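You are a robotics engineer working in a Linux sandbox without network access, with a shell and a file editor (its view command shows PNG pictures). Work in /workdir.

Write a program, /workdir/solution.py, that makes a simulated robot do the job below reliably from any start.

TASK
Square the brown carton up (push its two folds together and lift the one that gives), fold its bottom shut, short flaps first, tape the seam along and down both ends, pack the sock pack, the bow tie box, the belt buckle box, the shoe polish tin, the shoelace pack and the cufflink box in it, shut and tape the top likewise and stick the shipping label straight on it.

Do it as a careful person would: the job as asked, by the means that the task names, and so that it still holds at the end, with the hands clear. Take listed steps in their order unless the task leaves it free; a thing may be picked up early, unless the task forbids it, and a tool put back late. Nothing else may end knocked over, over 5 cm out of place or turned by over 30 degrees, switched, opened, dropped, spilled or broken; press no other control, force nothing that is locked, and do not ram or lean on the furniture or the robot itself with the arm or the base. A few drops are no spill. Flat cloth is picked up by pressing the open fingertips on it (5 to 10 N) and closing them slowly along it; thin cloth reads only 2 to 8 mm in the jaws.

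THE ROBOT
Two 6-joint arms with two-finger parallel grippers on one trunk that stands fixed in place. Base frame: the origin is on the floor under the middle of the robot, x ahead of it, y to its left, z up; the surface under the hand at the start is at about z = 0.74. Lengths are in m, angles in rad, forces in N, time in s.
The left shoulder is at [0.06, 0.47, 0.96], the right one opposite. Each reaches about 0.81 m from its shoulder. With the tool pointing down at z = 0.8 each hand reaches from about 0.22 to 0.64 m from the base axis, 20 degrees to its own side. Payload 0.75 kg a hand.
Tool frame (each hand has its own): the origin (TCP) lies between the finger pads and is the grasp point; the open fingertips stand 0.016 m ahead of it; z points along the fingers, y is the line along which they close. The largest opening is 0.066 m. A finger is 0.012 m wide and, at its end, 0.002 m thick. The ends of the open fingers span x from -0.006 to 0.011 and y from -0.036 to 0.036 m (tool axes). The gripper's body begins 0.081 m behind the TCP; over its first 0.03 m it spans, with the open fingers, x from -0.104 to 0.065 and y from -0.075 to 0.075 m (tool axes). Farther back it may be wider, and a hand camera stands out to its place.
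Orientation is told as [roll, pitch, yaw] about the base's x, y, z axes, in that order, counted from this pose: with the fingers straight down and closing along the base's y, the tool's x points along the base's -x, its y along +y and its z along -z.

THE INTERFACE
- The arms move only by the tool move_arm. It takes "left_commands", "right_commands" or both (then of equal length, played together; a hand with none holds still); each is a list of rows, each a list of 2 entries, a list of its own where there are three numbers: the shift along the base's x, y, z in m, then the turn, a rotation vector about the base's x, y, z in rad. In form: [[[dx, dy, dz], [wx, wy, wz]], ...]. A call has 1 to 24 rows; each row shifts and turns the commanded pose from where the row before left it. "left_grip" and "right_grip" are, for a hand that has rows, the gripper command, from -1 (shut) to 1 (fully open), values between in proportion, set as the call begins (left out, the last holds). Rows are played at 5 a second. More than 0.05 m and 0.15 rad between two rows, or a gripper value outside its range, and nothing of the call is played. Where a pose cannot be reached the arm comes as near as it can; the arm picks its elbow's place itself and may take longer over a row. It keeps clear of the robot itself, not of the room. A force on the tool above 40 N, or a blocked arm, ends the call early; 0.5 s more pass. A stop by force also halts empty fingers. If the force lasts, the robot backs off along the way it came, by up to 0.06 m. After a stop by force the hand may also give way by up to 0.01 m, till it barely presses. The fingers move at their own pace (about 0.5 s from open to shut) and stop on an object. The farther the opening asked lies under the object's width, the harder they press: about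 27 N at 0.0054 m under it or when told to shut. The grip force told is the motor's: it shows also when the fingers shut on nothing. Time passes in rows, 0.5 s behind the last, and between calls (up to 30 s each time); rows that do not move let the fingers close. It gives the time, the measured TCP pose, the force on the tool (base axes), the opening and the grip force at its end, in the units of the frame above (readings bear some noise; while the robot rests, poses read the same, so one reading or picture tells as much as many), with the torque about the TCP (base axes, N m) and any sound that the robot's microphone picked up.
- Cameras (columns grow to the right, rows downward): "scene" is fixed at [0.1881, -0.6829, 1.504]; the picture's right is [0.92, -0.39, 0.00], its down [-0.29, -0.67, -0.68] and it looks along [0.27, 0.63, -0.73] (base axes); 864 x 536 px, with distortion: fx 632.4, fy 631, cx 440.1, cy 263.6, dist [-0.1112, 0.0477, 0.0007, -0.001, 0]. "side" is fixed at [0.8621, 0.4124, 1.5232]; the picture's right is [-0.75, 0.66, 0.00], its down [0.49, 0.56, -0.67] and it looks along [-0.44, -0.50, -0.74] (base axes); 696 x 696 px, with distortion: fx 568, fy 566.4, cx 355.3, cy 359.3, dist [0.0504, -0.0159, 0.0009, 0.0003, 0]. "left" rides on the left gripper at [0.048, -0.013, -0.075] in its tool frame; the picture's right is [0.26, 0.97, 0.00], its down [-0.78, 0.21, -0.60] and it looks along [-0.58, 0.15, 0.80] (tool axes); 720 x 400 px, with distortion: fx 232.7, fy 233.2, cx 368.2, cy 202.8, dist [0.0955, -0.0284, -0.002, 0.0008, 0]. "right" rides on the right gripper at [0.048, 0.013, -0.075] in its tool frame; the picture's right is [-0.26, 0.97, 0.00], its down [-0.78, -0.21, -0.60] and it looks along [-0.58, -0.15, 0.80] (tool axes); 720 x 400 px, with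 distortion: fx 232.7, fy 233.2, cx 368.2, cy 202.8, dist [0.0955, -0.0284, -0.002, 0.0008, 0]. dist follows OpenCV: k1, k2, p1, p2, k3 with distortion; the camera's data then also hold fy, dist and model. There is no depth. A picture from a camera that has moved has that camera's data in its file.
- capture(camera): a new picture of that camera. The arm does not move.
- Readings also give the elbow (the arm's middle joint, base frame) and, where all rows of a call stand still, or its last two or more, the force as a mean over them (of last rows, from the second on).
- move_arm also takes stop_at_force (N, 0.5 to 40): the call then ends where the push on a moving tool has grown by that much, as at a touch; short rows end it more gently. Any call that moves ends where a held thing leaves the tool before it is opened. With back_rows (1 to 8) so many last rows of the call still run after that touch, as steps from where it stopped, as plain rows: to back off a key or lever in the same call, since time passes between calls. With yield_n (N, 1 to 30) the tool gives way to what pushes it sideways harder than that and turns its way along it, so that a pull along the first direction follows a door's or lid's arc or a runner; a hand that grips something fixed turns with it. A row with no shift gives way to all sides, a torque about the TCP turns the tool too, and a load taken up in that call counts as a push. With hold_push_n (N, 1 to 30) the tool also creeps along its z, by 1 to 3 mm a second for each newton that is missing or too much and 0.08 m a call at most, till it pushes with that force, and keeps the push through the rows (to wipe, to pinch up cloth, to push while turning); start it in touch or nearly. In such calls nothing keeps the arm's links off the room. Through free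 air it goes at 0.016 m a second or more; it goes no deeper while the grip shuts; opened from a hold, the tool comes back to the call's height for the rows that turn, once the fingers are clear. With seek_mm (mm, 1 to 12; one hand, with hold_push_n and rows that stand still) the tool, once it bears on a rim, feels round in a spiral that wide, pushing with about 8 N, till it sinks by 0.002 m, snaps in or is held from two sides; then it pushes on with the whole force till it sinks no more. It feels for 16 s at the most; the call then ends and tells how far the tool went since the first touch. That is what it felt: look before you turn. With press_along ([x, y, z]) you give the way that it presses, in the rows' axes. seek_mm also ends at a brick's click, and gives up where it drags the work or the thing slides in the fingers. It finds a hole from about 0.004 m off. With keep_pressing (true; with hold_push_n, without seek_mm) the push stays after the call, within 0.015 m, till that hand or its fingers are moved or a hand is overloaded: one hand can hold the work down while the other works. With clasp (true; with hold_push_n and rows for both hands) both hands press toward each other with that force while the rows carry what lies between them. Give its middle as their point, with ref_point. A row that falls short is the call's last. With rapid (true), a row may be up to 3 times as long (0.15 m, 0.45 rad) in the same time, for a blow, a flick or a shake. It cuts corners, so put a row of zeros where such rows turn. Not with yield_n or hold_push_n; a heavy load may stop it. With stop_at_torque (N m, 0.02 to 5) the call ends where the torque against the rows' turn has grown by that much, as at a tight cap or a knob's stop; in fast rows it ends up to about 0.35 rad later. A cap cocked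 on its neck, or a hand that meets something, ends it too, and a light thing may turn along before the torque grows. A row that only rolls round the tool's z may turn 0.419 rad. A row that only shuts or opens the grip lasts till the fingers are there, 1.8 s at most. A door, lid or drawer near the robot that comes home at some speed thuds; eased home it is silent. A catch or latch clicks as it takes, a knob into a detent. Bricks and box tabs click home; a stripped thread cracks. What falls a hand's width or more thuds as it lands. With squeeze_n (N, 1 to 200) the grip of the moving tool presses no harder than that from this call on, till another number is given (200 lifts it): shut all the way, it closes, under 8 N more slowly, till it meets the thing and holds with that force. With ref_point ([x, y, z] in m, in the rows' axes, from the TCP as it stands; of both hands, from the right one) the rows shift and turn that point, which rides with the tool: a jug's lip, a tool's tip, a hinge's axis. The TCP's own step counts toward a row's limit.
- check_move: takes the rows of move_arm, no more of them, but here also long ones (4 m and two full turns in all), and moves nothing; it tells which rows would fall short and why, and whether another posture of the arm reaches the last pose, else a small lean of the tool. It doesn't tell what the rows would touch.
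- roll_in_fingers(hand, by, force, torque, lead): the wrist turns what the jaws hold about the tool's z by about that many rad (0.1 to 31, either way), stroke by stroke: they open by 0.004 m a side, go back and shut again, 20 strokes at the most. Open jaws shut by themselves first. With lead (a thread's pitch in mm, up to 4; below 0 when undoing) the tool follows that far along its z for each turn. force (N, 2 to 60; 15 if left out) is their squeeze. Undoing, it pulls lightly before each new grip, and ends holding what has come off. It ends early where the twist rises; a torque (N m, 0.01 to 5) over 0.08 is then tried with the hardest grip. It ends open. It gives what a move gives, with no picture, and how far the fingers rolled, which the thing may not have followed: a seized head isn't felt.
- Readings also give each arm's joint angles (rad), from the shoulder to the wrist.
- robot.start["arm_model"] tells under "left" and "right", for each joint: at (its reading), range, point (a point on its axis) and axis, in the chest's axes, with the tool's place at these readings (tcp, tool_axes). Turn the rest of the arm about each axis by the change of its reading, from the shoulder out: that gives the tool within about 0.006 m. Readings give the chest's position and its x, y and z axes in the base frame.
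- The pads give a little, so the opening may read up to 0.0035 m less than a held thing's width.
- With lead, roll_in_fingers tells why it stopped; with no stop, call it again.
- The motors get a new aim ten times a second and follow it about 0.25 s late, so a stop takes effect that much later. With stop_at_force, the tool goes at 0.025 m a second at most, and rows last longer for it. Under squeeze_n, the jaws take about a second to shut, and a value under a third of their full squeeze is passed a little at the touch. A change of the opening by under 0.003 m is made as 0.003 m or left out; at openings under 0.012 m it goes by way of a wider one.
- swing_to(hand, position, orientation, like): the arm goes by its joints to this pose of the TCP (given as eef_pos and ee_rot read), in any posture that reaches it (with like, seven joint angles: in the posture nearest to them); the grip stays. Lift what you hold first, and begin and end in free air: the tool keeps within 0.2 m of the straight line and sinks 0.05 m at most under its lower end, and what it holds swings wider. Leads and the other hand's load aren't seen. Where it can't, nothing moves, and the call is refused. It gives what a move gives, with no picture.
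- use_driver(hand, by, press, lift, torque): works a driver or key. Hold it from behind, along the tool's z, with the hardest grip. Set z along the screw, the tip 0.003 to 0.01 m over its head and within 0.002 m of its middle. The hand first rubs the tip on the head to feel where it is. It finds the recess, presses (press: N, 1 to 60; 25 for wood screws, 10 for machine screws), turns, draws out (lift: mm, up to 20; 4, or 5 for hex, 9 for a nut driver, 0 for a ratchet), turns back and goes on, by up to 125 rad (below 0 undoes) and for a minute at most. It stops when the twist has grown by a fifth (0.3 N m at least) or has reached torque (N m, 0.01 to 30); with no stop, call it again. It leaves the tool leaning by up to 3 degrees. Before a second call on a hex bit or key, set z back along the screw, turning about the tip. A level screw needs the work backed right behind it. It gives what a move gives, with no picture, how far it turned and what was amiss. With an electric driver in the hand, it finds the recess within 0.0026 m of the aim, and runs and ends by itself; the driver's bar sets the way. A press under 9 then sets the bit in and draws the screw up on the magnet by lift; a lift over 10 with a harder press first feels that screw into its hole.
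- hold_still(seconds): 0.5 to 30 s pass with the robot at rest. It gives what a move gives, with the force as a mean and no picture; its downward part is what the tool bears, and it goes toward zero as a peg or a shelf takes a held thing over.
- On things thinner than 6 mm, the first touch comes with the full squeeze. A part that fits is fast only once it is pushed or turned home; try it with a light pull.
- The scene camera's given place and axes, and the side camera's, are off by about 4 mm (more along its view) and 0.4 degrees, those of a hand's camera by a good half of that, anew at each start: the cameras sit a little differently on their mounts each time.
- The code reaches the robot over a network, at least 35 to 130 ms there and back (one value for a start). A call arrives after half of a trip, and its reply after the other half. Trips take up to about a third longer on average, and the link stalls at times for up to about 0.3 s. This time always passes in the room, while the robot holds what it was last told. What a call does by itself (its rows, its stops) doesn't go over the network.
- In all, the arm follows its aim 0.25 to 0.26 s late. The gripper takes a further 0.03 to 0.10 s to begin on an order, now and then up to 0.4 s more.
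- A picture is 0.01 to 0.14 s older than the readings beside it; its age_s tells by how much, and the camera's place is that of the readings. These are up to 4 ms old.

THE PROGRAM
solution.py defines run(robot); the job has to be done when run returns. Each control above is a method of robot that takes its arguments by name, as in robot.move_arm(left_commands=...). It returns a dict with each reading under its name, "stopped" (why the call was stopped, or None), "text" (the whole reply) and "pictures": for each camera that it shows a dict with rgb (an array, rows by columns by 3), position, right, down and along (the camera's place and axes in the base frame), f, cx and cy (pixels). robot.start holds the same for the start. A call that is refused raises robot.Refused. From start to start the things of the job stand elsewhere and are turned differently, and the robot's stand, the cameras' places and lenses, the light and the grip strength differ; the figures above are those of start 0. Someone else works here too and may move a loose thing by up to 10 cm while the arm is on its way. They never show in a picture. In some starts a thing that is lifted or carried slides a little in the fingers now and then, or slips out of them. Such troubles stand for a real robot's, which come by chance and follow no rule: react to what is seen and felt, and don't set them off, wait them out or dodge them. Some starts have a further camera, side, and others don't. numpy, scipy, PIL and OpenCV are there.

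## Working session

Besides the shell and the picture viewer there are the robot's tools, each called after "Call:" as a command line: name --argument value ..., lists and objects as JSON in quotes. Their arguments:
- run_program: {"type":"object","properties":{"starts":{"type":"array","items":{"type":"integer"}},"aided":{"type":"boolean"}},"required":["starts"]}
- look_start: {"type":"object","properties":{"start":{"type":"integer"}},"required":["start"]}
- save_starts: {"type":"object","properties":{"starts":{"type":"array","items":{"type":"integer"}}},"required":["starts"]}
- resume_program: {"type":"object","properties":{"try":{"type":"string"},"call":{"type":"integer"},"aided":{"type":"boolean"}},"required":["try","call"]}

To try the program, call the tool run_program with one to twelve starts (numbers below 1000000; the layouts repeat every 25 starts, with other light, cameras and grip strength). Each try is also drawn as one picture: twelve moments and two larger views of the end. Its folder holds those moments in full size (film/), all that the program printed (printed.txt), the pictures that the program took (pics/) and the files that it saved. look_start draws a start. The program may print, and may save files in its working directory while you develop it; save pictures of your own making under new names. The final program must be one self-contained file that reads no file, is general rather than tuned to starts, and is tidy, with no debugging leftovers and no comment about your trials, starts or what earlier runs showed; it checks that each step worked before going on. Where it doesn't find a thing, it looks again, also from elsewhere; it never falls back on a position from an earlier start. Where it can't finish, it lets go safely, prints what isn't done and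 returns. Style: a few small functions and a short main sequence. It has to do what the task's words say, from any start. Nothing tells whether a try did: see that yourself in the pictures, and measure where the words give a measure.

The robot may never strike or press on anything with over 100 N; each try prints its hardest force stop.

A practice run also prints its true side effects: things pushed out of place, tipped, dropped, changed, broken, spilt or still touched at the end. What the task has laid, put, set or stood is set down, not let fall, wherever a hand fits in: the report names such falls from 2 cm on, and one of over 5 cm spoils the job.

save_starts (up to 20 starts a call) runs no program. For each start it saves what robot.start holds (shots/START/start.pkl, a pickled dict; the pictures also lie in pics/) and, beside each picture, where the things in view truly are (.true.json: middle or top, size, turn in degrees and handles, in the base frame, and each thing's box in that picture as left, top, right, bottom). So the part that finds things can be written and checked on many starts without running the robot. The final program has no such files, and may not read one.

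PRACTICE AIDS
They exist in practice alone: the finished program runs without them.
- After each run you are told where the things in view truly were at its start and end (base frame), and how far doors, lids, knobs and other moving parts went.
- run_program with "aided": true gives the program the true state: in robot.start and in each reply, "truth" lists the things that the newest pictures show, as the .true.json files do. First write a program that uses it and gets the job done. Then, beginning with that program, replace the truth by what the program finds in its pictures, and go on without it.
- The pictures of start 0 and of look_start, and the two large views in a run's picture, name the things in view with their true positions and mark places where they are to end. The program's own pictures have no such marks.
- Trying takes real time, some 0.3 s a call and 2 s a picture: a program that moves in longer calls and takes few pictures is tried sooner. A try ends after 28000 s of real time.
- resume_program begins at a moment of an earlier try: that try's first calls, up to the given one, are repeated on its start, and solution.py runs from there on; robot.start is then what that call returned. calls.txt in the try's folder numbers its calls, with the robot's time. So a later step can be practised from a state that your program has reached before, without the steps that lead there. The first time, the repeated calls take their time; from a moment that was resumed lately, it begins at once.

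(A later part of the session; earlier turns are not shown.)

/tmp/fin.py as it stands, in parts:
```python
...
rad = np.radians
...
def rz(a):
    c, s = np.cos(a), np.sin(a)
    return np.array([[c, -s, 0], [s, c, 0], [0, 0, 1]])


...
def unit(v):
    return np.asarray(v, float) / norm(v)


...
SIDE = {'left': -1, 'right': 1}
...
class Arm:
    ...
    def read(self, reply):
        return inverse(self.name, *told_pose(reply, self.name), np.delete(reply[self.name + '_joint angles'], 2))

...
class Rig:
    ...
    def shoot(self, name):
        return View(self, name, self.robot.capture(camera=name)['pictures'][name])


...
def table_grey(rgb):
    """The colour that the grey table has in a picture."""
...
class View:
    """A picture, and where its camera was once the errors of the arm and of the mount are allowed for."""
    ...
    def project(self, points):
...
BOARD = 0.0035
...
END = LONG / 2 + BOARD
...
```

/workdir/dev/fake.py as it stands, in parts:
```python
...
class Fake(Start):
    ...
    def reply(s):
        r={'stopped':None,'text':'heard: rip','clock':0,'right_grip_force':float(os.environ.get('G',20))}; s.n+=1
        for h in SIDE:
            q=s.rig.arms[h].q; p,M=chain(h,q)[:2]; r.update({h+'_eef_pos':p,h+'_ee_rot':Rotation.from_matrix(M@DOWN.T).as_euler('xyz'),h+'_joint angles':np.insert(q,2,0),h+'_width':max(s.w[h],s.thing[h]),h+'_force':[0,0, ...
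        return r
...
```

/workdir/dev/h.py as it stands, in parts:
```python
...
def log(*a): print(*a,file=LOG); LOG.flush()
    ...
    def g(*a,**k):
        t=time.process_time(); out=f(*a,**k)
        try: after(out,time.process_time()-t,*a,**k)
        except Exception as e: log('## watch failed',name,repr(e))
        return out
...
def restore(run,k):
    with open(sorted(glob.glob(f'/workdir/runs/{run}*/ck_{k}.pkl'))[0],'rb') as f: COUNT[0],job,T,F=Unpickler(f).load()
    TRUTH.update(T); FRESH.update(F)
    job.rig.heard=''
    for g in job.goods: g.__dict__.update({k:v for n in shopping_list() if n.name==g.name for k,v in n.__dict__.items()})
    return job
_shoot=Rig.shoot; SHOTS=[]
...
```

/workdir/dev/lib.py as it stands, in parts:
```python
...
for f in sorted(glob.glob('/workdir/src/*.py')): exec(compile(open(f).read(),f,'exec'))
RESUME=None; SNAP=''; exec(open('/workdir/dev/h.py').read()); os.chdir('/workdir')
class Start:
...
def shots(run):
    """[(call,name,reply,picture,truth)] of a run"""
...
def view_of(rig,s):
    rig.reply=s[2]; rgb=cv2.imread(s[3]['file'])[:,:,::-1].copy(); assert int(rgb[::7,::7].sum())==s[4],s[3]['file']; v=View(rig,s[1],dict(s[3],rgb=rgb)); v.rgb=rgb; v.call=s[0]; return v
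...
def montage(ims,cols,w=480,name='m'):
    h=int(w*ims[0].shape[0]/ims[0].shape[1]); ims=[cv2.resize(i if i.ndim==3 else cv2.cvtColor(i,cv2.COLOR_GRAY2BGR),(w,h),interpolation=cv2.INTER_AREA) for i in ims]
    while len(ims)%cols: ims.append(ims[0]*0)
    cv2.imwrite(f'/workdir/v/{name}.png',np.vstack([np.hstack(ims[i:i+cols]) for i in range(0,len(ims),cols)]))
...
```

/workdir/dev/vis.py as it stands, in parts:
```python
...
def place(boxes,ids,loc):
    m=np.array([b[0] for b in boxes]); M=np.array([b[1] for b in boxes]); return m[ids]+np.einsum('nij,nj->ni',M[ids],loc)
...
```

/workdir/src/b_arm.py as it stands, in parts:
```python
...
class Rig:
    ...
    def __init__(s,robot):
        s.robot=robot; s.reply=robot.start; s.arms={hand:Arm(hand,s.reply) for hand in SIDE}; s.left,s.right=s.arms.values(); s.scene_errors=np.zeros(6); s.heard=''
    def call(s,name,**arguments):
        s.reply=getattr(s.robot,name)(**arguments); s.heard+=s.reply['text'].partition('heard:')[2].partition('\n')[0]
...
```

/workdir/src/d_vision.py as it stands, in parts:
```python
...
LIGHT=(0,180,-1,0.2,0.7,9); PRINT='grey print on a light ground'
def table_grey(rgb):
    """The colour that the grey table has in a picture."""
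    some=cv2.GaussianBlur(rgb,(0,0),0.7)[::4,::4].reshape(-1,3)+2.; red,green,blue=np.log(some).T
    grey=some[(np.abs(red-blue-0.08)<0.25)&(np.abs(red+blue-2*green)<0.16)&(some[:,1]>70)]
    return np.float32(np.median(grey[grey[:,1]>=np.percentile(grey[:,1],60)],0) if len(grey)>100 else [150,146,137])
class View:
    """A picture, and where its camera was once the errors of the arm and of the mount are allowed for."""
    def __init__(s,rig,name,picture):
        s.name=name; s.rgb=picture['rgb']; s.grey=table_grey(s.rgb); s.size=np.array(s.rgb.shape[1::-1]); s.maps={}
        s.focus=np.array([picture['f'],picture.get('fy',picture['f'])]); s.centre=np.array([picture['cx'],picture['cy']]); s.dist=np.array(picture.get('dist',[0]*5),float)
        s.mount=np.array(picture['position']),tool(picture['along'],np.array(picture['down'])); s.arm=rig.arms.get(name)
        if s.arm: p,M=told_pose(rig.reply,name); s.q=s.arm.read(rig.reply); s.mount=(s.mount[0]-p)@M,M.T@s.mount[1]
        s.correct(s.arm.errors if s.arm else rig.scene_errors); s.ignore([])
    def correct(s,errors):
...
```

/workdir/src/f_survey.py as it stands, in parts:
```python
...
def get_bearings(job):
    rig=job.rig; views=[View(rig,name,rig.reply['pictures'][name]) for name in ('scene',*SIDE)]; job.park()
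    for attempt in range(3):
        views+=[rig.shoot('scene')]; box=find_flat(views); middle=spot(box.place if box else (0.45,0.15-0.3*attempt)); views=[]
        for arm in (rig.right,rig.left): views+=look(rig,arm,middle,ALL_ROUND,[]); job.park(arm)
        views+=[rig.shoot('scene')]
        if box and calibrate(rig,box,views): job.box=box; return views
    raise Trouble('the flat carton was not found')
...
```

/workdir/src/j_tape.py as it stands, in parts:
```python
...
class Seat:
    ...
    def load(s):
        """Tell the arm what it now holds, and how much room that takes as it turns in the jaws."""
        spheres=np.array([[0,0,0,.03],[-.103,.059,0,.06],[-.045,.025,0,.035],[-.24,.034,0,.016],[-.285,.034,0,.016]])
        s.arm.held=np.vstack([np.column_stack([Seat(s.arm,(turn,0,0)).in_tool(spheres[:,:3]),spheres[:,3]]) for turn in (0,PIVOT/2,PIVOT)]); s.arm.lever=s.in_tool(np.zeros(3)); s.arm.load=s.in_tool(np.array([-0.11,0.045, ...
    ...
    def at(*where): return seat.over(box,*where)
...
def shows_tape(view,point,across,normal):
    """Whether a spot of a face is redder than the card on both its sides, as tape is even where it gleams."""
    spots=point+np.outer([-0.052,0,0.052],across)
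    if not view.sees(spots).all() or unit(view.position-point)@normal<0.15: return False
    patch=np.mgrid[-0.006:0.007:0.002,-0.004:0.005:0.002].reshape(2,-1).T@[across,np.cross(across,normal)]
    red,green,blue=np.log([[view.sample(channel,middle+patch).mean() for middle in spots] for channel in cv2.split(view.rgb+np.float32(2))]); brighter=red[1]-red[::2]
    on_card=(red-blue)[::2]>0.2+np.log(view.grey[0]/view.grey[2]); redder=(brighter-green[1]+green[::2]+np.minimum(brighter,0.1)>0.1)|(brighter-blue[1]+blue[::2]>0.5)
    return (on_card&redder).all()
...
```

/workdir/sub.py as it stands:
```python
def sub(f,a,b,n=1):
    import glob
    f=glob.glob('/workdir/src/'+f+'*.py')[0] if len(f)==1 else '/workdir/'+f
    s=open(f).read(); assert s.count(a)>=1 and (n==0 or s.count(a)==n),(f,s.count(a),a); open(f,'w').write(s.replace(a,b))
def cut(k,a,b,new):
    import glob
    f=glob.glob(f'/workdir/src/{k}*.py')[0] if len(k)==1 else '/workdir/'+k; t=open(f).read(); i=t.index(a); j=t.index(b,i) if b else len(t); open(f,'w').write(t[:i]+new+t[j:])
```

```bash
cd /workdir && cat > /tmp/a.py <<'E'
exec(open('/workdir/sub.py').read())
cut('d','def table_grey','class View','''def table_grey(rgb,like=None):
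    """The colour that the grey table has in a picture, given some grey as that camera tints it; else the dark robot's is taken."""
    def tint(colours): return np.log(colours)@[[1,1],[0,-2],[-1,1]]
    some=cv2.GaussianBlur(rgb,(0,0),0.7)[::4,::4].reshape(-1,3)+2.; green=some[:,1]
    if like is None: like=np.median(some[(green>25)&(green<70)],0)
    grey=some[(np.abs(tint(some)-tint(like))<[0.25,0.16]).all(1)&(green>70)]
    return np.float32(np.median(grey[grey[:,1]>=np.percentile(grey[:,1],60)],0) if len(grey)>100 else like)
''')
sub('d',"s.grey=table_grey(s.rgb);","s.grey=table_grey(s.rgb,rig.greys[name]);")
sub('b',"s.scene_errors=np.zeros(6); s.heard=''","s.scene_errors=np.zeros(6); s.heard=''\n        s.greys={name:table_grey(s.reply['pictures'][name]['rgb']) for name in ('scene',*SIDE)}")
sub('f',"views=[View(rig,name,rig.reply['pictures'][name]) for name in ('scene',*SIDE)]","views=[rig.shoot(name) for name in ('scene',*SIDE)]")
E
python3 /tmp/a.py
python3 - <<'E'
import re
p='/workdir/dev/h.py'; s=open(p).read()
s=s.replace("    job.rig.heard=''\n","    job.rig.heard=''\n    if not hasattr(job.rig,'greys'): job.rig.greys={n:table_grey(cv2.imread(glob.glob(f'/workdir/runs/{run}*/pics/000_{n}.png')[0])[:,:,::-1].copy()) for n in ('scene',*SIDE)}\n"); open(p,'w').write(s)
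E
ls runs/091_start119/pics | head -5
cat > /tmp/a.py <<'E'
exec(open('/workdir/dev/lib.py').read())
rows=pickle.load(open('/tmp/casts.pkl','rb')); E=[]
for r in rows:
    st=Start(r[0]); g=table_grey(st.start['pictures'][r[1]]['rgb']); g2=table_grey(st.start['pictures'][r[1]]['rgb'],g); E.append([np.log(g[0]/g[2])-r[5],np.log(g2[0]/g2[2])-r[5],g2[1]/r[3]])
E=np.array(E); print(np.percentile(E,[0,1,10,50,90,99,100],0))
E
python3 /tmp/a.py
```

```text
000_left.json
000_left.png
000_right.json
000_right.png
000_scene.json
[[-0.451 -0.451  0.245]
 [-0.393 -0.393  0.278]
 [-0.004 -0.004  0.924]
 [ 0.005  0.004  1.036]
 [ 0.017  0.015  1.113]
 [ 0.107  0.033  1.145]
 [ 0.15   0.148  1.184]]
```

```bash
cd /workdir && cat > /tmp/a.py <<'E'
exec(open('/workdir/dev/lib.py').read())
rows=pickle.load(open('/tmp/casts.pkl','rb')); ims=[]
for r in rows:
    rgb=Start(r[0]).start['pictures'][r[1]]['rgb']; g=table_grey(rgb); g2=table_grey(rgb,g); some=cv2.GaussianBlur(rgb,(0,0),0.7)[::4,::4].reshape(-1,3)+2.; green=some[:,1]; like=np.median(some[(green>25)&(green<70)],0)
    if abs(np.log(g[0]/g[2])-r[5])>0.04: print(r[:2],np.array(r[2:9]),like,g,g2); ims.append(cv2.resize(rgb[:,:,::-1],(720,400)))
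montage(ims,4,400)
E
python3 /tmp/a.py
```

```text
(13, 'right') [158.881 153.563 139.23    0.132  -0.064   0.184  -0.09 ] [45. 47. 34.] [45. 47. 34.] [45. 47. 34.]
(20, 'right') [147.331 148.346 146.863   0.003  -0.017  -0.016  -0.012] [32. 39. 46.] [32. 39. 46.] [32. 39. 46.]
(119, 'right') [163.015 157.93  142.677   0.133  -0.07    0.172  -0.095] [42. 43. 34.] [113.  102.5  86. ] [166. 161. 145.]
(1001, 'right') [153.267 152.067 140.759   0.085  -0.069   0.077  -0.082] [33. 38. 40.] [128. 132. 126.] [159. 158. 146.]
(1009, 'right') [162.954 157.825 148.21    0.095  -0.031   0.124  -0.05 ] [39. 41. 34.] [88. 86. 76.] [165. 160. 150.]
(1011, 'right') [152.201 139.963 121.152   0.228  -0.061   0.236  -0.042] [36. 40. 45.] [36. 40. 45.] [36. 40. 45.]
(1017, 'right') [149.416 150.78  146.417   0.02   -0.038   0.056  -0.056] [38. 42. 36.] [89.5 86.  81. ] [156. 158. 153.]
(1023, 'right') [183.918 144.714 118.141   0.443   0.037   0.519   0.065] [47. 42. 42.] [47. 42. 42.] [47. 42. 42.]
(1032, 'right') [140.512 145.981 141.621  -0.008  -0.069   0.009  -0.104] [44. 48. 41.] [ 99. 100.  94.] [144. 150. 146.]
(1042, 'right') [151.498 148.313 132.509   0.134  -0.091   0.193  -0.111] [40. 42. 33.] [101.  93.  76.] [159. 156. 140.]
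(1044, 'right') [166.808 152.42  135.715   0.206  -0.026   0.236  -0.024] [39. 41. 45.] [39. 41. 45.] [39. 41. 45.]
(1047, 'right') [156.997 142.037 126.254   0.218  -0.018   0.248  -0.002] [39. 43. 49.] [39. 43. 49.] [39. 43. 49.]
(1050, 'right') [141.539 140.531 130.779   0.079  -0.065   0.068  -0.067] [34. 41. 48.] [34. 41. 48.] [34. 41. 48.]
(1051, 'right') [159.71  155.316 149.069   0.069  -0.013   0.058  -0.006] [33. 38. 42.] [33. 38. 42.] [33. 38. 42.]
(1057, 'right') [150.575 143.84  132.72    0.126  -0.035   0.167  -0.048] [42. 47. 35.] [42. 47. 35.] [42. 47. 35.]
```

```bash
cd /workdir && cat > /tmp/a.py <<'E'
exec(open('/workdir/sub.py').read())
cut('d','def table_grey','class View','''def table_grey(rgb,usual=None):
    """The colour that the grey table has in a picture. It is tinted like its usual colour in that camera, or else like the dark robot."""
    def tint(colours): return np.log(colours)@[[1,1],[0,-2],[-1,1]]
    some=cv2.GaussianBlur(rgb,(0,0),0.7)[::4,::4].reshape(-1,3)+2.; green=some[:,1]
    cast=np.median(tint(some[(green>25)&(green<70)]),0) if usual is None else tint(usual); grey=some[(np.abs(tint(some)-cast)<[0.25,0.16]).all(1)&(green>70)]
    if len(grey)<100: return np.float32([150,146,137]) if usual is None else usual
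    return np.float32(np.median(grey[grey[:,1]>=np.percentile(grey[:,1],60)],0))
''')
E
python3 /tmp/a.py
cat > /tmp/a.py <<'E'
exec(open('/workdir/dev/lib.py').read())
rows=pickle.load(open('/tmp/casts.pkl','rb')); E=[]
for r in rows:
    st=Start(r[0]); g=table_grey(st.start['pictures'][r[1]]['rgb']); g2=table_grey(st.start['pictures'][r[1]]['rgb'],g); E.append([np.log(g[0]/g[2])-r[5],np.log(g2[0]/g2[2])-r[5],g2[1]/r[3]])
E=np.array(E); print(np.percentile(E,[0,1,10,50,90,99,100],0))
E
python3 /tmp/a.py
cat > /tmp/b.py <<'E'
exec(open('/workdir/dev/lib.py').read())
job=restore('091_start119',5); rig=job.rig; print(rig.greys); S=shots('091_start119'); V=[view_of(rig,s) for s in S if 480<s[0]<=560]
print([(v.call,v.name) for v in V])
job=restore('091_start119','fail'); print(job.box.place)
os.system("sed -n '/STEP 5/,$p' runs/091_start119/log.txt | grep '^##' | head -24 | cut -c1-220")
E
python3 /tmp/b.py
```

```text
[[-0.014 -0.014  0.887]
 [-0.009 -0.01   0.906]
 [-0.003 -0.003  0.945]
 [ 0.004  0.004  1.041]
 [ 0.013  0.013  1.113]
 [ 0.024  0.027  1.145]
 [ 0.03   0.039  1.184]]
## STEP 5 tape the bottom at call 417 885s
## 426 hold_down True 0s
## 429 box 118631 U 0.67 2s [ 0.372 -0.073] 55.4 c90 [90 92 90 95] ERR [1 0 0] -1.6 | ([0.321, -0.144, 0.879], -33.0, 90) wall 90 bot 90 92 90 97 top 2 0 . 0
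## 429 moved False
## 433 tape gun True 0.69 0.6s [ 0.53  -0.581  0.12 ] ERR [ 1 -1] 2
## 443 seat [ 0.247  0.001 -0.   ] 0.75
## 452 feel_wall -0.12349999999999997 0s
## 453 feel_wall -0.11949999999999997 0s
## 474 roll_up True 0s
## 491 hold_down True 0s
## 500 roll_down True 1s
## 516 tape gun True 0.69 0.7s [ 0.532 -0.582  0.14 ] ERR [1 0] 2
## 531 box 128514 U 0.75 4s [ 0.372 -0.067] 59.6 c89 [82 92 89 95] ERR [ 5 -1  0] 0.6 | ([0.322, -0.14, 0.879], -31.0, 90) wall 90 bot 91 97 91 98 top 1 0 . 0
## 537 tape_gaps 3 0s
## 542 tape_gaps 3 0s
## 547 tape_gaps 3 0s
## 553 tape_gaps 3 0s
## 558 tape_gaps 3 0s
## 567 hold_down True 0s
## 570 box 115412 U 0.69 1s [ 0.369 -0.07 ] 57.6 c89 [90 92 90 95] ERR [-1  1  0] -1.4 | ([0.322, -0.143, 0.879], -31.0, 90) wall 90 bot 91 97 91 97 top . 0 0 0
## 570 moved False
## 573 tape gun True 0.67 0.7s [ 0.532 -0.582  0.142] ERR [ 1 -1] 2
## 583 seat [0.05  0.005 0.002] 0.83
## 592 feel_wall -0.12349999999999997 0s
{'scene': array([167., 165., 147.], dtype=float32), 'left': array([194., 189., 174.], dtype=float32), 'right': array([166., 161., 145.], dtype=float32)}
[(515, 'right'), (516, 'scene'), (518, 'left'), (520, 'left'), (526, 'right'), (528, 'right'), (531, 'scene'), (532, 'scene'), (535, 'left'), (540, 'right'), (544, 'right'), (546, 'right'), (549, 'left'), (551, 'left'), (556, 'right')]
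[ 0.37  -0.074  0.929]grep: write error: Broken pipe
```

```bash
cd /workdir && cat > /tmp/b.py <<'E'
exec(open('/workdir/dev/lib.py').read())
job=restore('091_start119','fail'); rig=job.rig; S=shots('091_start119'); V=[view_of(rig,s) for s in S if 531<s[0]<=560]
box=job.box; box.place=np.array([0.372,-0.067,rad(59.6)]); K=rz(box.place[2])
line=[(along,BOARD/2,Z) for along in np.linspace(-0.11,0.11,12)]+[(end*END,-depth,end*Y) for end in (-1,1) for depth in (0.012,0.031,0.046)]
ims=[]
for v in V:
    im=(255*(v.rgb[:,:,::-1]/255.)**0.8).astype(np.uint8).copy(); out=''
    for a,h,n in line:
        p=box.at(np.array([0,a,h]))[0]; ok=shows_tape(v,p,K@X,K@n); out+='#' if ok else '.'
        if unit(v.position-p)@(K@n)>0.15:
            for q in p+np.outer([-0.052,0,0.052],K@X): cv2.circle(im,tuple(v.project(q)[0].astype(int)),2,(0,255,0) if ok else (0,0,255),-1)
    print(v.call,v.name,out); ims.append(cv2.resize(im,(720,400)))
montage([ims[i] for i in (0,1,2,3,4,7)],2,720)
E
python3 /tmp/b.py
```

```text
532 scene ###############...
535 left ..........##......
540 right #######.....###...
544 right #######.####......
546 right ##########........
549 left ....########......
551 left ############......
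556 right ######......###...
```

View /workdir/v/m.png

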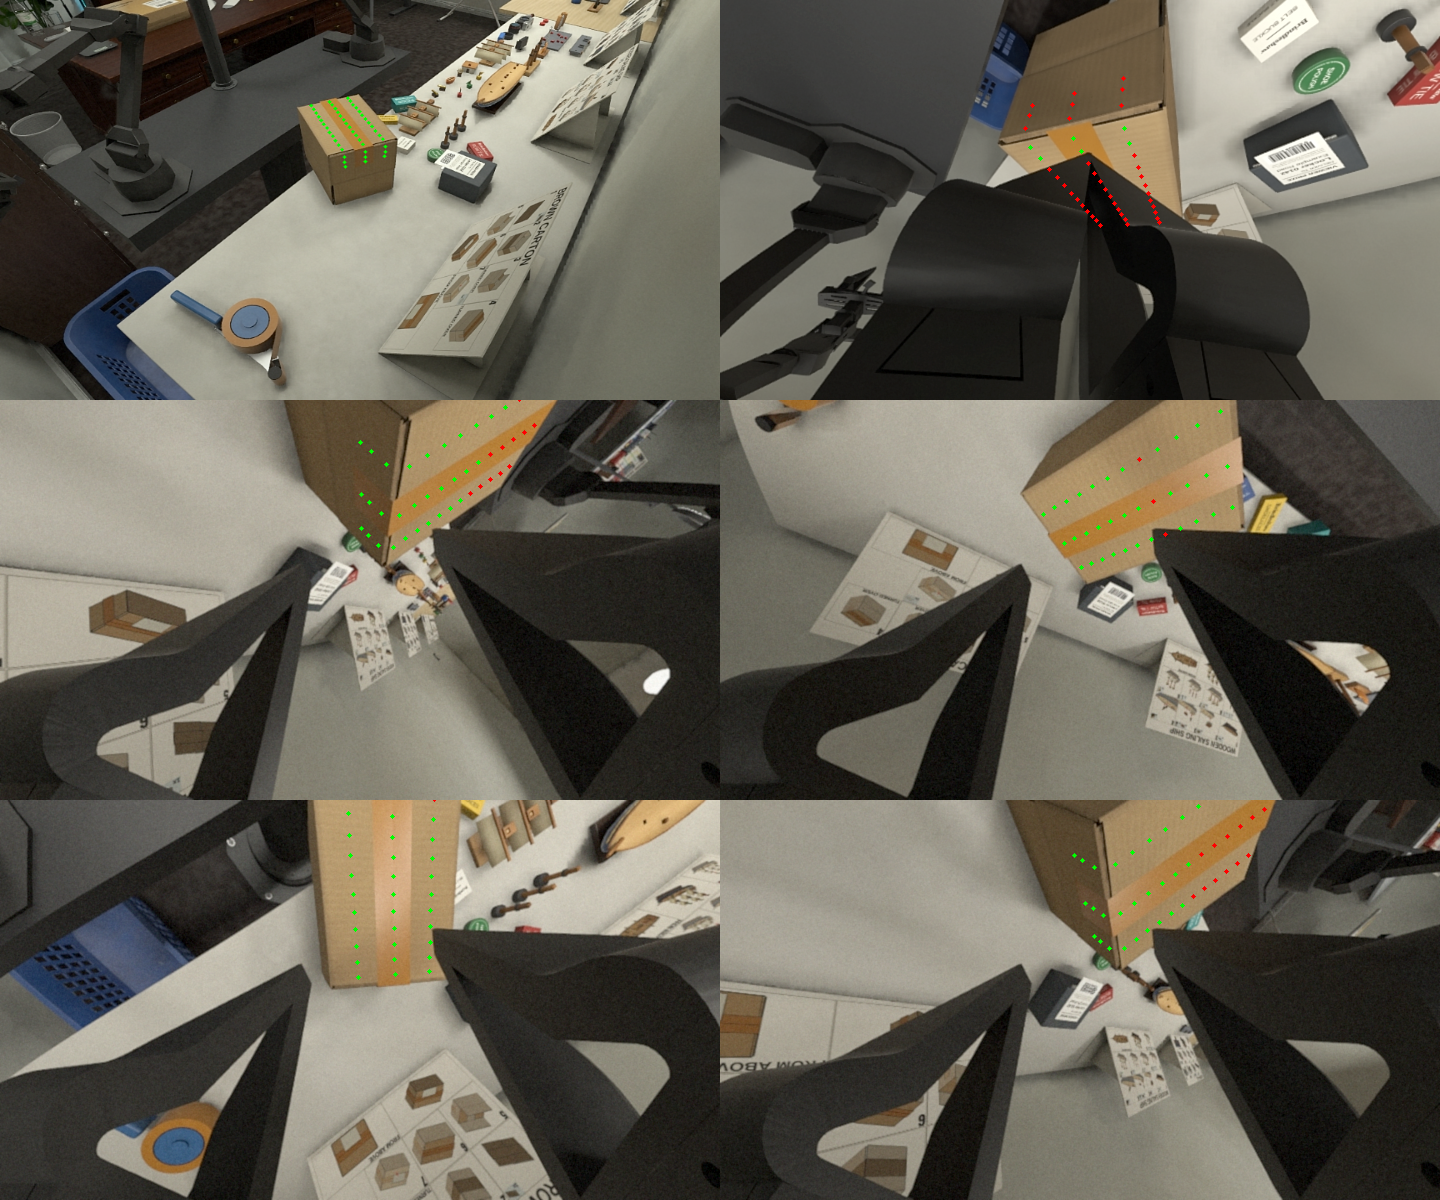

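```bash
cd /workdir && awk '$1>=478 && $1<=504 || /^ +(rip|!!)/ && f {print; f=1} $1>504 && $1<600 {exit}' runs/091_start119/log.txt | cut -c1-210; echo; grep -n 'roll_down' runs/091_start121/log.txt | head -1; awk '/hold_down True/{n++} n==2{print} /roll_down/{exit}' runs/091_start121/log.txt | cut -c1-210
```

```text
478 m l at [0.143 0.756 1.032] err [-1 -2  2] rot [ 7 -7 -1] push [0. 0. 0.] w 0.066 q [-1.31 -0.61  2.36  0.01  0.7  -0.01] F [3.4, 4.9, 1.8]
479 m r at [ 0.353 -0.057  1.138] err [-1  0  0] rot [ 7 -4  4] push [-0. -0. -5.] w 0.0218 q [ 1.01  0.06  1.4  -0.11  0.97  0.01] F [1.9, -0.4, 5.0]
   rip
480 m r at [ 0.311 -0.024  1.138] err [ 1  3 -1] rot [ -7 -21   5] push [-0. -0. -5.] w 0.0217 q [ 1.23  0.11  1.36 -0.48  1.05  0.22] F [0.0, -5.8, 6.2]
481 m r at [0.268 0.001 1.127] err [ 1  0 -3] rot [-17 -16   6] push [-0. -0. -5.] w 0.0218 q [ 1.42  0.19  1.32 -0.74  1.16  0.36] F [0.6, -8.2, 5.0]
482 m r at [0.224 0.026 1.106] err [ 0 -2 -7] rot [-20  -7  -7] push [-0. -0. -5.] w 0.0222 q [ 1.58  0.33  1.26 -0.95  1.3   0.45] F [0.9, -7.7, 2.8]
   rip
483 m r at [0.184 0.053 1.077] err [-2 -1 -8] rot [-16   1  -2] push [-0. -0. -5.] w 0.0226 q [ 1.69  0.49  1.16 -1.11  1.43  0.47] F [1.3, -10.2, 0.4]
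   rip
484 m r at [0.151 0.074 1.044] err [-1 -2 -6] rot [-9 -5  2] push [-0. -0. -5.] w 0.0227 q [ 1.77  0.67  1.07 -1.25  1.53  0.47] F [2.5, -10.1, 2.6]
485 m l at [0.142 0.755 1.031] err [-1 -3  1] rot [  6 -10   0] push [0. 0. 0.] w 0.0 q [-1.31 -0.62  2.36  0.02  0.7  -0.02] F [2.5, 1.2, 2.1]
486 m l at [0.534 0.491 1.054] err [137 520  63] rot [-148   91 1581] push [0. 0. 0.] w 0.0 q [-0.11  0.04  1.64  0.19  0.94 -0.77] F [-8.8, -1.7, -3.7]
487 m l at [ 0.391 -0.029  0.994] err [-5  0  3] rot [-3  9 -5] push [0. 0. 0.] w 0.0 q [ 0.89  0.58  1.03  0.33  1.13 -1.41] F [-9.9, 12.4, -3.2]
488 m l at [ 0.391 -0.029  0.973] err [-5  0  2] rot [-3  9 -8] push [-0. -0. -0.] w 0.0 q [ 0.89  0.58  1.09  0.35  1.07 -1.44] F [2.5, -2.4, 4.2]
489 m l at [ 0.394 -0.029  0.958] err [-3  0  2] rot [-1  0 -2] push [-0. -0. -0.] w 0.0 q [ 0.89  0.59  1.12  0.34  1.02 -1.45] F [1.6, -2.1, 3.0]
490 m l at [ 0.401 -0.028  0.949] err [ 4  1 -2] rot [-3  3 14] push [-0. -0. -9.] w 0.0 q [ 0.88  0.61  1.13  0.35  1.   -1.45] F [-0.2, 2.5, 14.1]
491 m l at [ 0.401 -0.028  0.949] err [4 1 0] rot [-2 -3  4] push [-0. -0. -9.] w 0.0 q [ 0.88  0.61  1.12  0.35  1.   -1.47] F [4.3, -3.2, 17.2]
492 m r at [0.144 0.077 1.047] err [-1 -5  1] rot [-7 -7  4] push [-0. -0. -3.] w 0.0226 q [ 1.79  0.68  1.03 -1.25  1.55  0.45] F [3.4, -15.0, -1.9]
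493 m r at [0.138 0.083 1.047] err [ 2 -4  4] rot [ -5 -10   1] push [0. 0. 0.] w 0.0225 q [ 1.8   0.72  0.97 -1.25  1.57  0.43] F [3.3, -15.0, -2.1]
494 m r at [0.134 0.087 1.038] err [ 2 -2  7] rot [-21 -38   5] push [0. 0. 0.] w 0.0231 q [ 1.8   0.75  0.95 -1.28  1.58  0.43] F [3.6, -15.0, 5.7]
   rip
495 m l at [ 0.4   -0.028  0.949] err [4 1 0] rot [-4 -5  3] push [-3.3  2.2 -9. ] w 0.0 q [ 0.88  0.61  1.13  0.35  1.   -1.47] F [10.1, -7.5, 16.2]
496 m r at [0.161 0.077 1.039] err [24 -9  9] rot [-16 -33 -42] push [ 5.  -3.3 -0. ] w 0.023 q [ 1.76  0.72  1.01 -1.27  1.57  0.46] F [-2.6, 16.5, 0.2]
   rip
497 m r at [0.176 0.059 1.043] err [ 19 -11  14] rot [  2 -17 -24] push [ 5.  -3.3 -0. ] w 0.023 q [ 1.73  0.61  1.18 -1.27  1.5   0.52] F [-3.0, 14.2, 2.3]
498 m r at [0.174 0.058 1.039] err [17 -8 20] rot [ -6 -35 -12] push [ 5.  -3.3 -0. ] w 0.023 q [ 1.74  0.61  1.21 -1.29  1.49  0.54] F [0.7, 2.5, 8.5]
499 m r at [0.161 0.065 1.024] err [ 4 -2 12] rot [-21 -54  18] push [ 5.  -3.3 -0. ] w 0.0251 q [ 1.76  0.64  1.21 -1.3   1.49  0.55] F [2.7, -4.4, 9.6]
500 m r at [0.108 0.098 1.029] err [-4 -4  3] rot [ 0 -7  3] push [0. 0. 0.] w 0.0217 q [ 1.84  0.83  0.81 -1.25  1.62  0.42] F [4.2, -13.1, -5.1]
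501 m l at [ 0.4   -0.029  0.949] err [3 0 0] rot [-5 -9  4] push [ 0.  0. -9.] w 0.0 q [ 0.88  0.61  1.13  0.35  0.99 -1.47] F [7.9, -6.7, 17.3]
502 m r at [0.055 0.033 1.11 ] err [-2 -4 -1] rot [-6 -7  3] push [0. 0. 0.] w 0.0217 q [ 1.97  0.59  0.98 -1.25  1.77  0.39] F [-7.5, 17.5, -3.0]
   !! 502 ['heard: snap']
503 m l at [ 0.399 -0.026  1.002] err [-1  3  2] rot [ 1  7 -1] push [0. 0. 0.] w 0.0 q [ 0.88  0.58  1.01  0.32  1.15 -1.41] F [-0.3, 1.0, -4.8]
504 m l at [0.49  0.583 1.064] err [ 347 -175   33] rot [  114   250 -1492] push [0. 0. 0.] w 0.0 q [-0.32 -0.08  1.75  0.15  0.89 -0.66] F [7.8, 2.6, 3.7]

619:## 465 roll_down True 1s
## 402 hold_down True 0s
403 m r at [ 0.55  -0.465  1.11 ] err [-3  1  0] rot [0 5 1] push [0. 0. 0.] w 0.0217 q [ 0.19  0.13  1.37 -0.48  1.18 -0.44] F [5.4, 1.8, -5.8]
404 m r at [ 0.561 -0.188  1.145] err [-3 -2 -1] rot [ 1  0 -2] push [0. 0. 0.] w 0.0217 q [ 0.33  0.34  1.09  0.68  1.08 -0.75] F [-13.6, -4.4, -9.8]
405 capture scene
406 capture left
## 406 seat [0.247 0.001 0.002] 0.33
407 m r at [ 0.56  -0.19   1.095] err [-3 -2  1] rot [-1  3 -7] push [0. 0. 0.] w 0.0217 q [ 0.36  0.46  0.96  0.47  1.27 -0.63] F [-15.9, -7.2, -10.6]
408 m r at [ 0.562 -0.188  1.064] err [-1  0  2] rot [ 1 -1  6] push [0. 0. 0.] w 0.0217 q [ 0.36  0.46  1.06  0.5   1.18 -0.7 ] F [12.0, 4.8, -0.5]
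409 m r at [ 0.554 -0.183  1.056] err [ 0  1 -6] rot [-5  9 -3] push [0. 0. 0.] w 0.0217 q [ 0.38  0.44  1.11  0.49  1.14 -0.69] F [17.4, 5.8, -0.6]
410 m l at [ 0.302 -0.032  0.951] err [-1  0  0] rot [0 1 1] push [  1.7  -1.  -17. ] w 0.0654 q [ 1.3   0.41  1.57 -0.85  0.7   1.24] F [-1.8, 7.4, 17.5]
411 m r at [ 0.552 -0.182  1.06 ] err [ 1 -1 -2] rot [-1  2 -1] push [-0.  0.  0.] w 0.0217 q [ 0.38  0.43  1.12  0.49  1.14 -0.7 ] F [17.1, 5.5, -0.8]
412 m r at [ 0.548 -0.179  1.061] err [1 0 0] rot [-2  1 -1] push [-0.  0.  0.] w 0.0217 q [ 0.39  0.42  1.14  0.49  1.13 -0.69] F [17.4, 6.3, -0.3]
413 m r at [ 0.545 -0.18   1.062] err [ 2 -3  1] rot [-2 -8 -9] push [-1.1  0.7  0. ] w 0.0217 q [ 0.39  0.4   1.16  0.48  1.11 -0.69] F [17.2, 5.7, -0.8]
414 m r at [ 0.542 -0.179  1.061] err [ 2 -4  0] rot [-2 -5 -4] push [-2.3  1.4  0. ] w 0.022 q [ 0.4   0.39  1.18  0.49  1.11 -0.69] F [18.7, 4.0, -0.4]
## 414 feel_wall -0.12749999999999997 0s
415 m r at [ 0.537 -0.175  1.061] err [ 0 -2  0] rot [-2 -5  4] push [-3.4  2.1  0. ] w 0.022 q [ 0.41  0.38  1.19  0.49  1.11 -0.69] F [19.3, 3.1, -0.6]
416 m r at [ 0.535 -0.173  1.061] err [ 2 -3  0] rot [-1 -3 -1] push [-3.4  2.1  0. ] w 0.0223 q [ 0.41  0.38  1.2   0.49  1.1  -0.68] F [20.6, 2.6, -0.5]
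## 416 feel_wall -0.11949999999999997 0s
417 m r at [ 0.532 -0.17   1.068] err [-1  1 -1] rot [-2  4  6] push [-3.4  2.1  0. ] w 0.0229 q [ 0.42  0.38  1.18  0.48  1.12 -0.66] F [5.9, -4.1, -9.4]
   rip
418 m r at [ 0.532 -0.17   1.077] err [-2  1 -1] rot [-1  1  7] push [-3.4  2.1  0. ] w 0.0229 q [ 0.42  0.38  1.15  0.47  1.15 -0.65] F [3.0, -4.0, -10.7]
419 m r at [ 0.532 -0.17   1.084] err [ 0  0 -2] rot [-3  1  3] push [-3.4  2.1  0. ] w 0.0229 q [ 0.42  0.38  1.13  0.46  1.17 -0.63] F [5.5, -2.5, -9.7]
   rip
420 m r at [ 0.532 -0.17   1.094] err [-1  0  1] rot [-2  0  1] push [-3.4  2.1  0. ] w 0.0229 q [ 0.42  0.38  1.09  0.46  1.19 -0.61] F [-5.4, -8.1, -11.0]
421 m r at [ 0.531 -0.17   1.103] err [ 0 -1  1] rot [-1 -2 -2] push [-3.4  2.1  0. ] w 0.0229 q [ 0.42  0.38  1.06  0.45  1.21 -0.6 ] F [-5.7, -8.7, -10.8]
   rip
422 m r at [ 0.532 -0.169  1.108] err [0 1 0] rot [-1 -3  2] push [-3.4  2.1  0. ] w 0.0229 q [ 0.42  0.38  1.03  0.45  1.24 -0.59] F [-9.0, -9.6, -12.0]
423 m r at [ 0.532 -0.17   1.116] err [-2  2  0] rot [ 0 -2  5] push [-3.1  1.9  0. ] w 0.0229 q [ 0.42  0.39  0.99  0.45  1.26 -0.58] F [-10.8, -7.6, -11.2]
424 m r at [ 0.534 -0.17   1.125] err [-2  2  1] rot [8 1 3] push [-0.9  0.5  0. ] w 0.0226 q [ 0.42  0.41  0.94  0.45  1.3  -0.56] F [-11.8, -6.8, -10.8]
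425 m r at [ 0.535 -0.17   1.13 ] err [-1  2 -3] rot [ 4 19 -3] push [-0.  0.  0.] w 0.022 q [ 0.42  0.43  0.89  0.44  1.34 -0.53] F [-15.8, -7.2, -12.9]
426 m r at [ 0.531 -0.171  1.13 ] err [ 0 -1 -3] rot [-3 14 -6] push [0. 0. 0.] w 0.022 q [ 0.42  0.41  0.92  0.43  1.33 -0.53] F [18.6, 7.3, 4.9]
427 m r at [ 0.53  -0.17   1.131] err [-1 -1 -2] rot [-1 10 -7] push [0. 0. 0.] w 0.022 q [ 0.42  0.4   0.93  0.43  1.32 -0.53] F [15.6, 5.2, 1.6]
428 m r at [ 0.53  -0.171  1.13 ] err [ 0 -2  4] rot [  6 -11  -6] push [-0. -0. -6.] w 0.022 q [ 0.42  0.38  0.97  0.44  1.28 -0.56] F [12.4, 4.9, 11.4]
   rip
429 m r at [ 0.527 -0.171  1.129] err [-3 -3  0] rot [-4  3  5] push [-0. -0. -6.] w 0.0217 q [ 0.42  0.38  0.96  0.43  1.31 -0.55] F [-10.6, -6.1, -7.1]
430 m r at [ 0.513 -0.157  1.129] err [ 2  0 -1] rot [  6  11 -14] push [-0. -0. -6.] w 0.0217 q [ 0.47  0.34  1.03  0.4   1.25 -0.51] F [11.2, 3.3, 9.2]
   rip
431 m r at [ 0.492 -0.147  1.131] err [ 0 -1  0] rot [ 1 -1 -2] push [-0. -0. -6.] w 0.0217 q [ 0.52  0.28  1.12  0.37  1.19 -0.5 ] F [10.3, 4.4, 10.6]
   rip
432 m r at [ 0.473 -0.134  1.132] err [0 1 0] rot [-1  4 -3] push [-0. -0. -6.] w 0.0217 q [ 0.58  0.24  1.17  0.32  1.16 -0.45] F [9.7, 3.3, 8.8]
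   rip
433 m r at [ 0.455 -0.124  1.134] err [ 0 -2  0] rot [ 0 -4 -3] push [-0. -0. -6.] w 0.0217 q [ 0.63  0.19  1.24  0.27  1.11 -0.42] F [6.5, 1.5, 7.3]
434 m r at [ 0.435 -0.111  1.134] err [0 0 0] rot [-3  0  0] push [-0. -0. -6.] w 0.0217 q [ 0.69  0.16  1.27  0.22  1.09 -0.36] F [8.5, 4.4, 9.1]
   rip
435 m r at [ 0.415 -0.099  1.136] err [-1  1  0] rot [-4  0  6] push [-0. -0. -6.] w 0.0217 q [ 0.75  0.13  1.31  0.17  1.06 -0.31] F [7.9, 5.1, 9.7]
   rip
436 m r at [ 0.4   -0.091  1.136] err [ 1 -1  0] rot [ 3 -2 -1] push [-0. -0. -6.] w 0.0217 q [ 0.79  0.11  1.34  0.13  1.03 -0.25] F [7.1, 4.6, 8.9]
   rip
437 m r at [ 0.385 -0.079  1.136] err [2 1 0] rot [-2 -5 -3] push [-0. -0. -6.] w 0.0217 q [ 0.84  0.1   1.35  0.09  1.03 -0.19] F [7.1, 4.7, 9.8]
   rip
## 437 roll_up True 0s
438 m l at [ 0.304 -0.027  1.003] err [2 4 2] rot [-3  0  6] push [0. 0. 0.] w 0.0657 q [ 1.3   0.34  1.49 -0.74  0.8   1.1 ] F [0.9, -2.0, -3.8]
439 m l at [0.381 0.079 1.1  ] err [0 3 3] rot [ 3 -3 -4] push [0. 0. 0.] w 0.0657 q [ 1.11  0.04  1.71 -0.97  0.72  1.33] F [3.6, -8.2, 2.2]
440 m l at [0.162 0.76  1.036] err [24 -4  3] rot [  6   0 -66] push [0. 0. 0.] w 0.0657 q [-1.21 -0.59  2.34 -0.03  0.7   0.04] F [3.4, 3.8, 2.6]
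441 m l at [0.138 0.761 1.033] err [-1 -2  0] rot [ 6 -3 -4] push [0. 0. 0.] w 0.0657 q [-1.3  -0.61  2.36  0.01  0.7  -0.01] F [2.6, 5.1, 2.3]
442 m r at [ 0.358 -0.064  1.138] err [-1  1  0] rot [6 3 1] push [-0. -0. -5.] w 0.0217 q [ 0.95  0.07  1.37 -0.04  1.01 -0.09] F [5.7, 5.4, 8.5]
   rip
443 m r at [ 0.315 -0.037  1.138] err [2 1 0] rot [-12 -12   2] push [-0. -0. -5.] w 0.0217 q [ 1.17  0.09  1.38 -0.41  1.04  0.14] F [-1.8, -6.2, 2.8]
444 m r at [ 0.269 -0.01   1.129] err [ 1  0 -2] rot [-10  -5  -6] push [-0. -0. -5.] w 0.022 q [ 1.37  0.15  1.37 -0.71  1.13  0.33] F [0.4, -5.1, 2.3]
   rip
445 m r at [0.226 0.014 1.111] err [ 1 -2 -3] rot [-14  -3   6] push [-0. -0. -5.] w 0.022 q [ 1.54  0.25  1.35 -0.94  1.24  0.44] F [0.8, -9.4, 0.0]
446 m r at [0.184 0.038 1.086] err [-2 -1 -3] rot [-4  3 -4] push [-0. -0. -5.] w 0.022 q [ 1.67  0.4   1.28 -1.11  1.38  0.51] F [2.0, -11.9, -1.0]
   rip
447 m r at [0.153 0.06  1.056] err [ 1  0 -2] rot [-6  1  1] push [-0. -0. -5.] w 0.022 q [ 1.76  0.56  1.2  -1.26  1.49  0.51] F [3.8, -13.1, 0.0]
   rip
448 m l at [0.137 0.76  1.032] err [-1 -3 -1] rot [ 7 -9 -4] push [0. 0. 0.] w 0.0 q [-1.31 -0.62  2.37  0.02  0.69 -0.02] F [3.1, 3.1, 0.0]
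449 m l at [0.566 0.348 1.048] err [165 381  57] rot [ -98   92 1140] push [0. 0. 0.] w 0.0 q [ 0.19  0.22  1.42  0.19  0.97 -0.96] F [-9.8, 1.7, -4.3]
450 m l at [ 0.395 -0.034  0.992] err [-6 -1  2] rot [-2  4 -6] push [0. 0. 0.] w 0.0 q [ 0.91  0.63  0.95  0.27  1.12 -1.41] F [-9.5, 11.7, -3.3]
451 m l at [ 0.396 -0.034  0.97 ] err [-6 -1 -1] rot [ 0  2 -3] push [-0. -0. -0.] w 0.0 q [ 0.91  0.63  1.02  0.28  1.05 -1.43] F [1.2, -1.9, 3.6]
452 m l at [ 0.398 -0.035  0.956] err [-3 -2  0] rot [ 0  2 -5] push [-0. -0. -0.] w 0.0 q [ 0.91  0.65  1.04  0.29  1.01 -1.45] F [0.0, -2.0, 3.2]
453 m l at [ 0.398 -0.035  0.951] err [-4 -2  0] rot [-3 11 -9] push [-0. -0. -9.] w 0.0 q [ 0.9   0.65  1.05  0.3   1.01 -1.46] F [-2.2, 1.5, 18.1]
454 m l at [ 0.398 -0.036  0.951] err [-4 -2  0] rot [-6 11 -8] push [-0. -0. -9.] w 0.0 q [ 0.9   0.65  1.05  0.3   1.   -1.46] F [-2.5, 1.5, 16.9]
```

```bash
cd /workdir; cat dev/wall.py; sed -n 1,59p src/b_arm.py
```

```text
import re,sys,glob
for run in sys.argv[1:]:
  for d in sorted(glob.glob(f'/workdir/runs/{run}*')):
    L=open(d+'/log.txt').read().split('\n'); n=0
    for i,l in enumerate(L):
        if re.match(r'## \d+ seat',l) and (n:=n+1)<6:
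            out=[]; w0=None
            for m in L[i+1:i+200]:
                if ' m r ' in m:
                    w=float(re.search(r' w ([\d.]+)',m).group(1)); w0=w0 or w; z=float(re.search(r'at \[\s*\S+\s+\S+\s+([\d.]+)',m).group(1)); out.append('%d'%round((w-w0)*1e4)+('^' if len(out)>3 and z-zl>0.005 else 'v' if len(out)>3 and z-zl<-0.005 else '')); zl=z
                    if re.search(r'push \[\S*\s+\S*\s+-[56]',m): out[-1]='_'
                elif 'feel_wall' in m or 'roll_up' in m or 'hold_down' in m: out[-1]+='|'
                elif 'heard' in m or m.strip()=='rip': out[-1]+='R'*bool(re.search(r'\brip',m))+'S'*('snap' in m)
                if 'roll_down' in m or 'tape gun' in m: break
            print(d.split('_')[-1][5:],l.split()[1],' '.join(out[3:]).replace('_ ','_'))
SECTION='The arms'
SIDE={'left':-1,'right':1}; UPPER_ARM=np.array([0.05955,0,0.3]); FOREARM=0.3; WRIST=0.1997; FLANGE=np.array([[0,0,1.],[0,1,0],[-1,0,0]])
LOW=np.array([-3.054,-1.815,0.035,-3.054,-1.833,-3.054]); HIGH=np.array([3.054,1.222,3.107,3.054,2.199,3.054])
PARK=np.array([-1.3,-0.6,2.35,0,0.7,0])
NOTE='How far each joint trails its aim through friction (rad) and gives under load (rad per N m).'
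FRICTION=np.array([5.,13,10,5,3,7])*0.001; GIVE=np.array([12.5,6,4,13,7,20])*0.001; MOST_BIAS=GIVE*[5,6,4,1.5,2,0.5]
def shoulder(hand): return np.array([0.06,-0.47*SIDE[hand],0.96])
def chain(hand,q):
    """The tool's pose, and a point on each joint's axis with that axis."""
    side=SIDE[hand]; base=shoulder(hand); A=rz(side*q[0]); B=A@ry(q[1]); C=B@ry(q[2]-np.pi/2); D=C@rx(side*q[3]); E=D@ry(q[4]); F=E@rx(side*q[5])
    elbow=base+B@UPPER_ARM; wrist=elbow+C[:,0]*FOREARM; axes=[side*A[:,2],A[:,1],B[:,1],side*C[:,0],D[:,1],side*E[:,0]]
    return wrist+F[:,0]*WRIST,F@FLANGE,np.array([base,base,elbow,wrist,wrist,wrist]),np.array(axes)
def inverse(hand,p,M,near):
    """The joints for a tool pose, with the wrist flipped the way that is nearer to `near`."""
    side=SIDE[hand]; wrist=p-M[:,2]*WRIST-shoulder(hand); upper=norm(UPPER_ARM); far=np.clip(norm(wrist),0.01,upper+FOREARM-0.0001)
    crook=np.arctan2(UPPER_ARM[0],UPPER_ARM[2]); inner=np.arccos(np.clip((upper**2+far**2-FOREARM**2)/(2*upper*far),-1,1))
    yaw=np.arctan2(wrist[1],wrist[0]); lift=np.arctan2(norm(wrist[:2]),wrist[2])-inner-crook
    elbow=np.pi-np.arccos((upper**2+FOREARM**2-far**2)/(2*upper*FOREARM))+crook
    W=(rz(yaw)@ry(lift+elbow-np.pi/2)).T@M@FLANGE.T; bend=np.arccos(np.clip(W[0,0],-1,1))
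    both=[np.array([side*yaw,lift,elbow,side*np.arctan2(k*W[1,0],-k*W[2,0]),k*bend,side*np.arctan2(k*W[0,1],k*W[0,2])]) for k in (1,-1)]
    return min(both,key=lambda q:np.abs(q-near).sum())
def told_pose(reply,hand): return np.array(reply[hand+'_eef_pos']),Rotation.from_euler('xyz',reply[hand+'_ee_rot']).as_matrix()@DOWN
class Arm:
    """One soft arm: where it is meant to be (q), how it is off (errors), and what it holds and pushes with."""
    def __init__(s,name,reply):
        s.name=name; s.errors=np.zeros(18); s.grip=1; s.halt(reply); s.let_go()
    def read(s,reply): return inverse(s.name,*told_pose(reply,s.name),np.delete(reply[s.name+'_joint angles'],2))
    def halt(s,reply):
        """Take up from wherever the arm has been stopped."""
        s.q=s.read(reply); s.sent=told_pose(reply,s.name); s.in_step=False; s.way=np.zeros(6); s.pushed=NO_PUSH; s.relax()
    def relax(s): s.push=NO_PUSH; s.give=np.zeros(3); s.bias=np.zeros(6)
    def let_go(s): s.held=np.zeros((0,4)); s.lever=np.zeros(3); s.load=np.zeros(3),0; s.widest=1
    def pose(s,q=None,errors=None):
        """The tool's true pose; the errors are the joints' offsets and the shoulder's shift and turn."""
        errors=s.errors if errors is None else errors; p,M=chain(s.name,(s.q if q is None else q)+errors[:6])[:2]; base=shoulder(s.name); B=rv(errors[9:12])
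        return base+B@(p-base)+errors[6:9],B@M
    def solve(s,pose,near):
        base=shoulder(s.name); B=rv(s.errors[9:12]).T
        q=inverse(s.name,base+B@(pose[0]-s.errors[6:9]-base),B@pose[1],near+s.errors[:6])-s.errors[:6]
        if (q<LOW+0.03).any() or (q>HIGH-0.03).any() or q[2]<0.5: raise Unreachable(f'the {s.name} hand cannot reach {pose[0].round(2)}')
        return q
    def follow(s,pose,last):
        """Joints for a pose close by; where the wrist is straight they give up a little of its turn."""
        try:
            q=s.solve(pose,last)
            if np.abs(q-last).max()<0.3: return q
        except Unreachable:
            if abs(last[4])>0.3: raise
        q=last
        for _ in range(7):
            p,M=s.pose(q); points,axes=chain(s.name,q+s.errors[:6])[2:]; miss=pose[0]-p; twist=turn_of(pose[1]@M.T)
            J=np.vstack([np.cross(axes,p-points).T*1000,axes.T*60,np.eye(6)*3])
            q=np.clip(q+np.linalg.lstsq(J,np.r_[miss*1000,twist*60,(last-q)*3],rcond=None)[0],LOW+0.03,HIGH-0.03)
        if norm(miss)>0.002 or norm(twist)>0.06: raise Unreachable(f'the {s.name} hand cannot pass {pose[0].round(2)}')
        return q
    def track(s,poses,step=0.03,q=None):
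        """Joints along straight lines through the poses."""
        q=s.q if q is None else q; path=[]
        for (p,M),goal in zip([s.pose(q)]+poses,poses):
```

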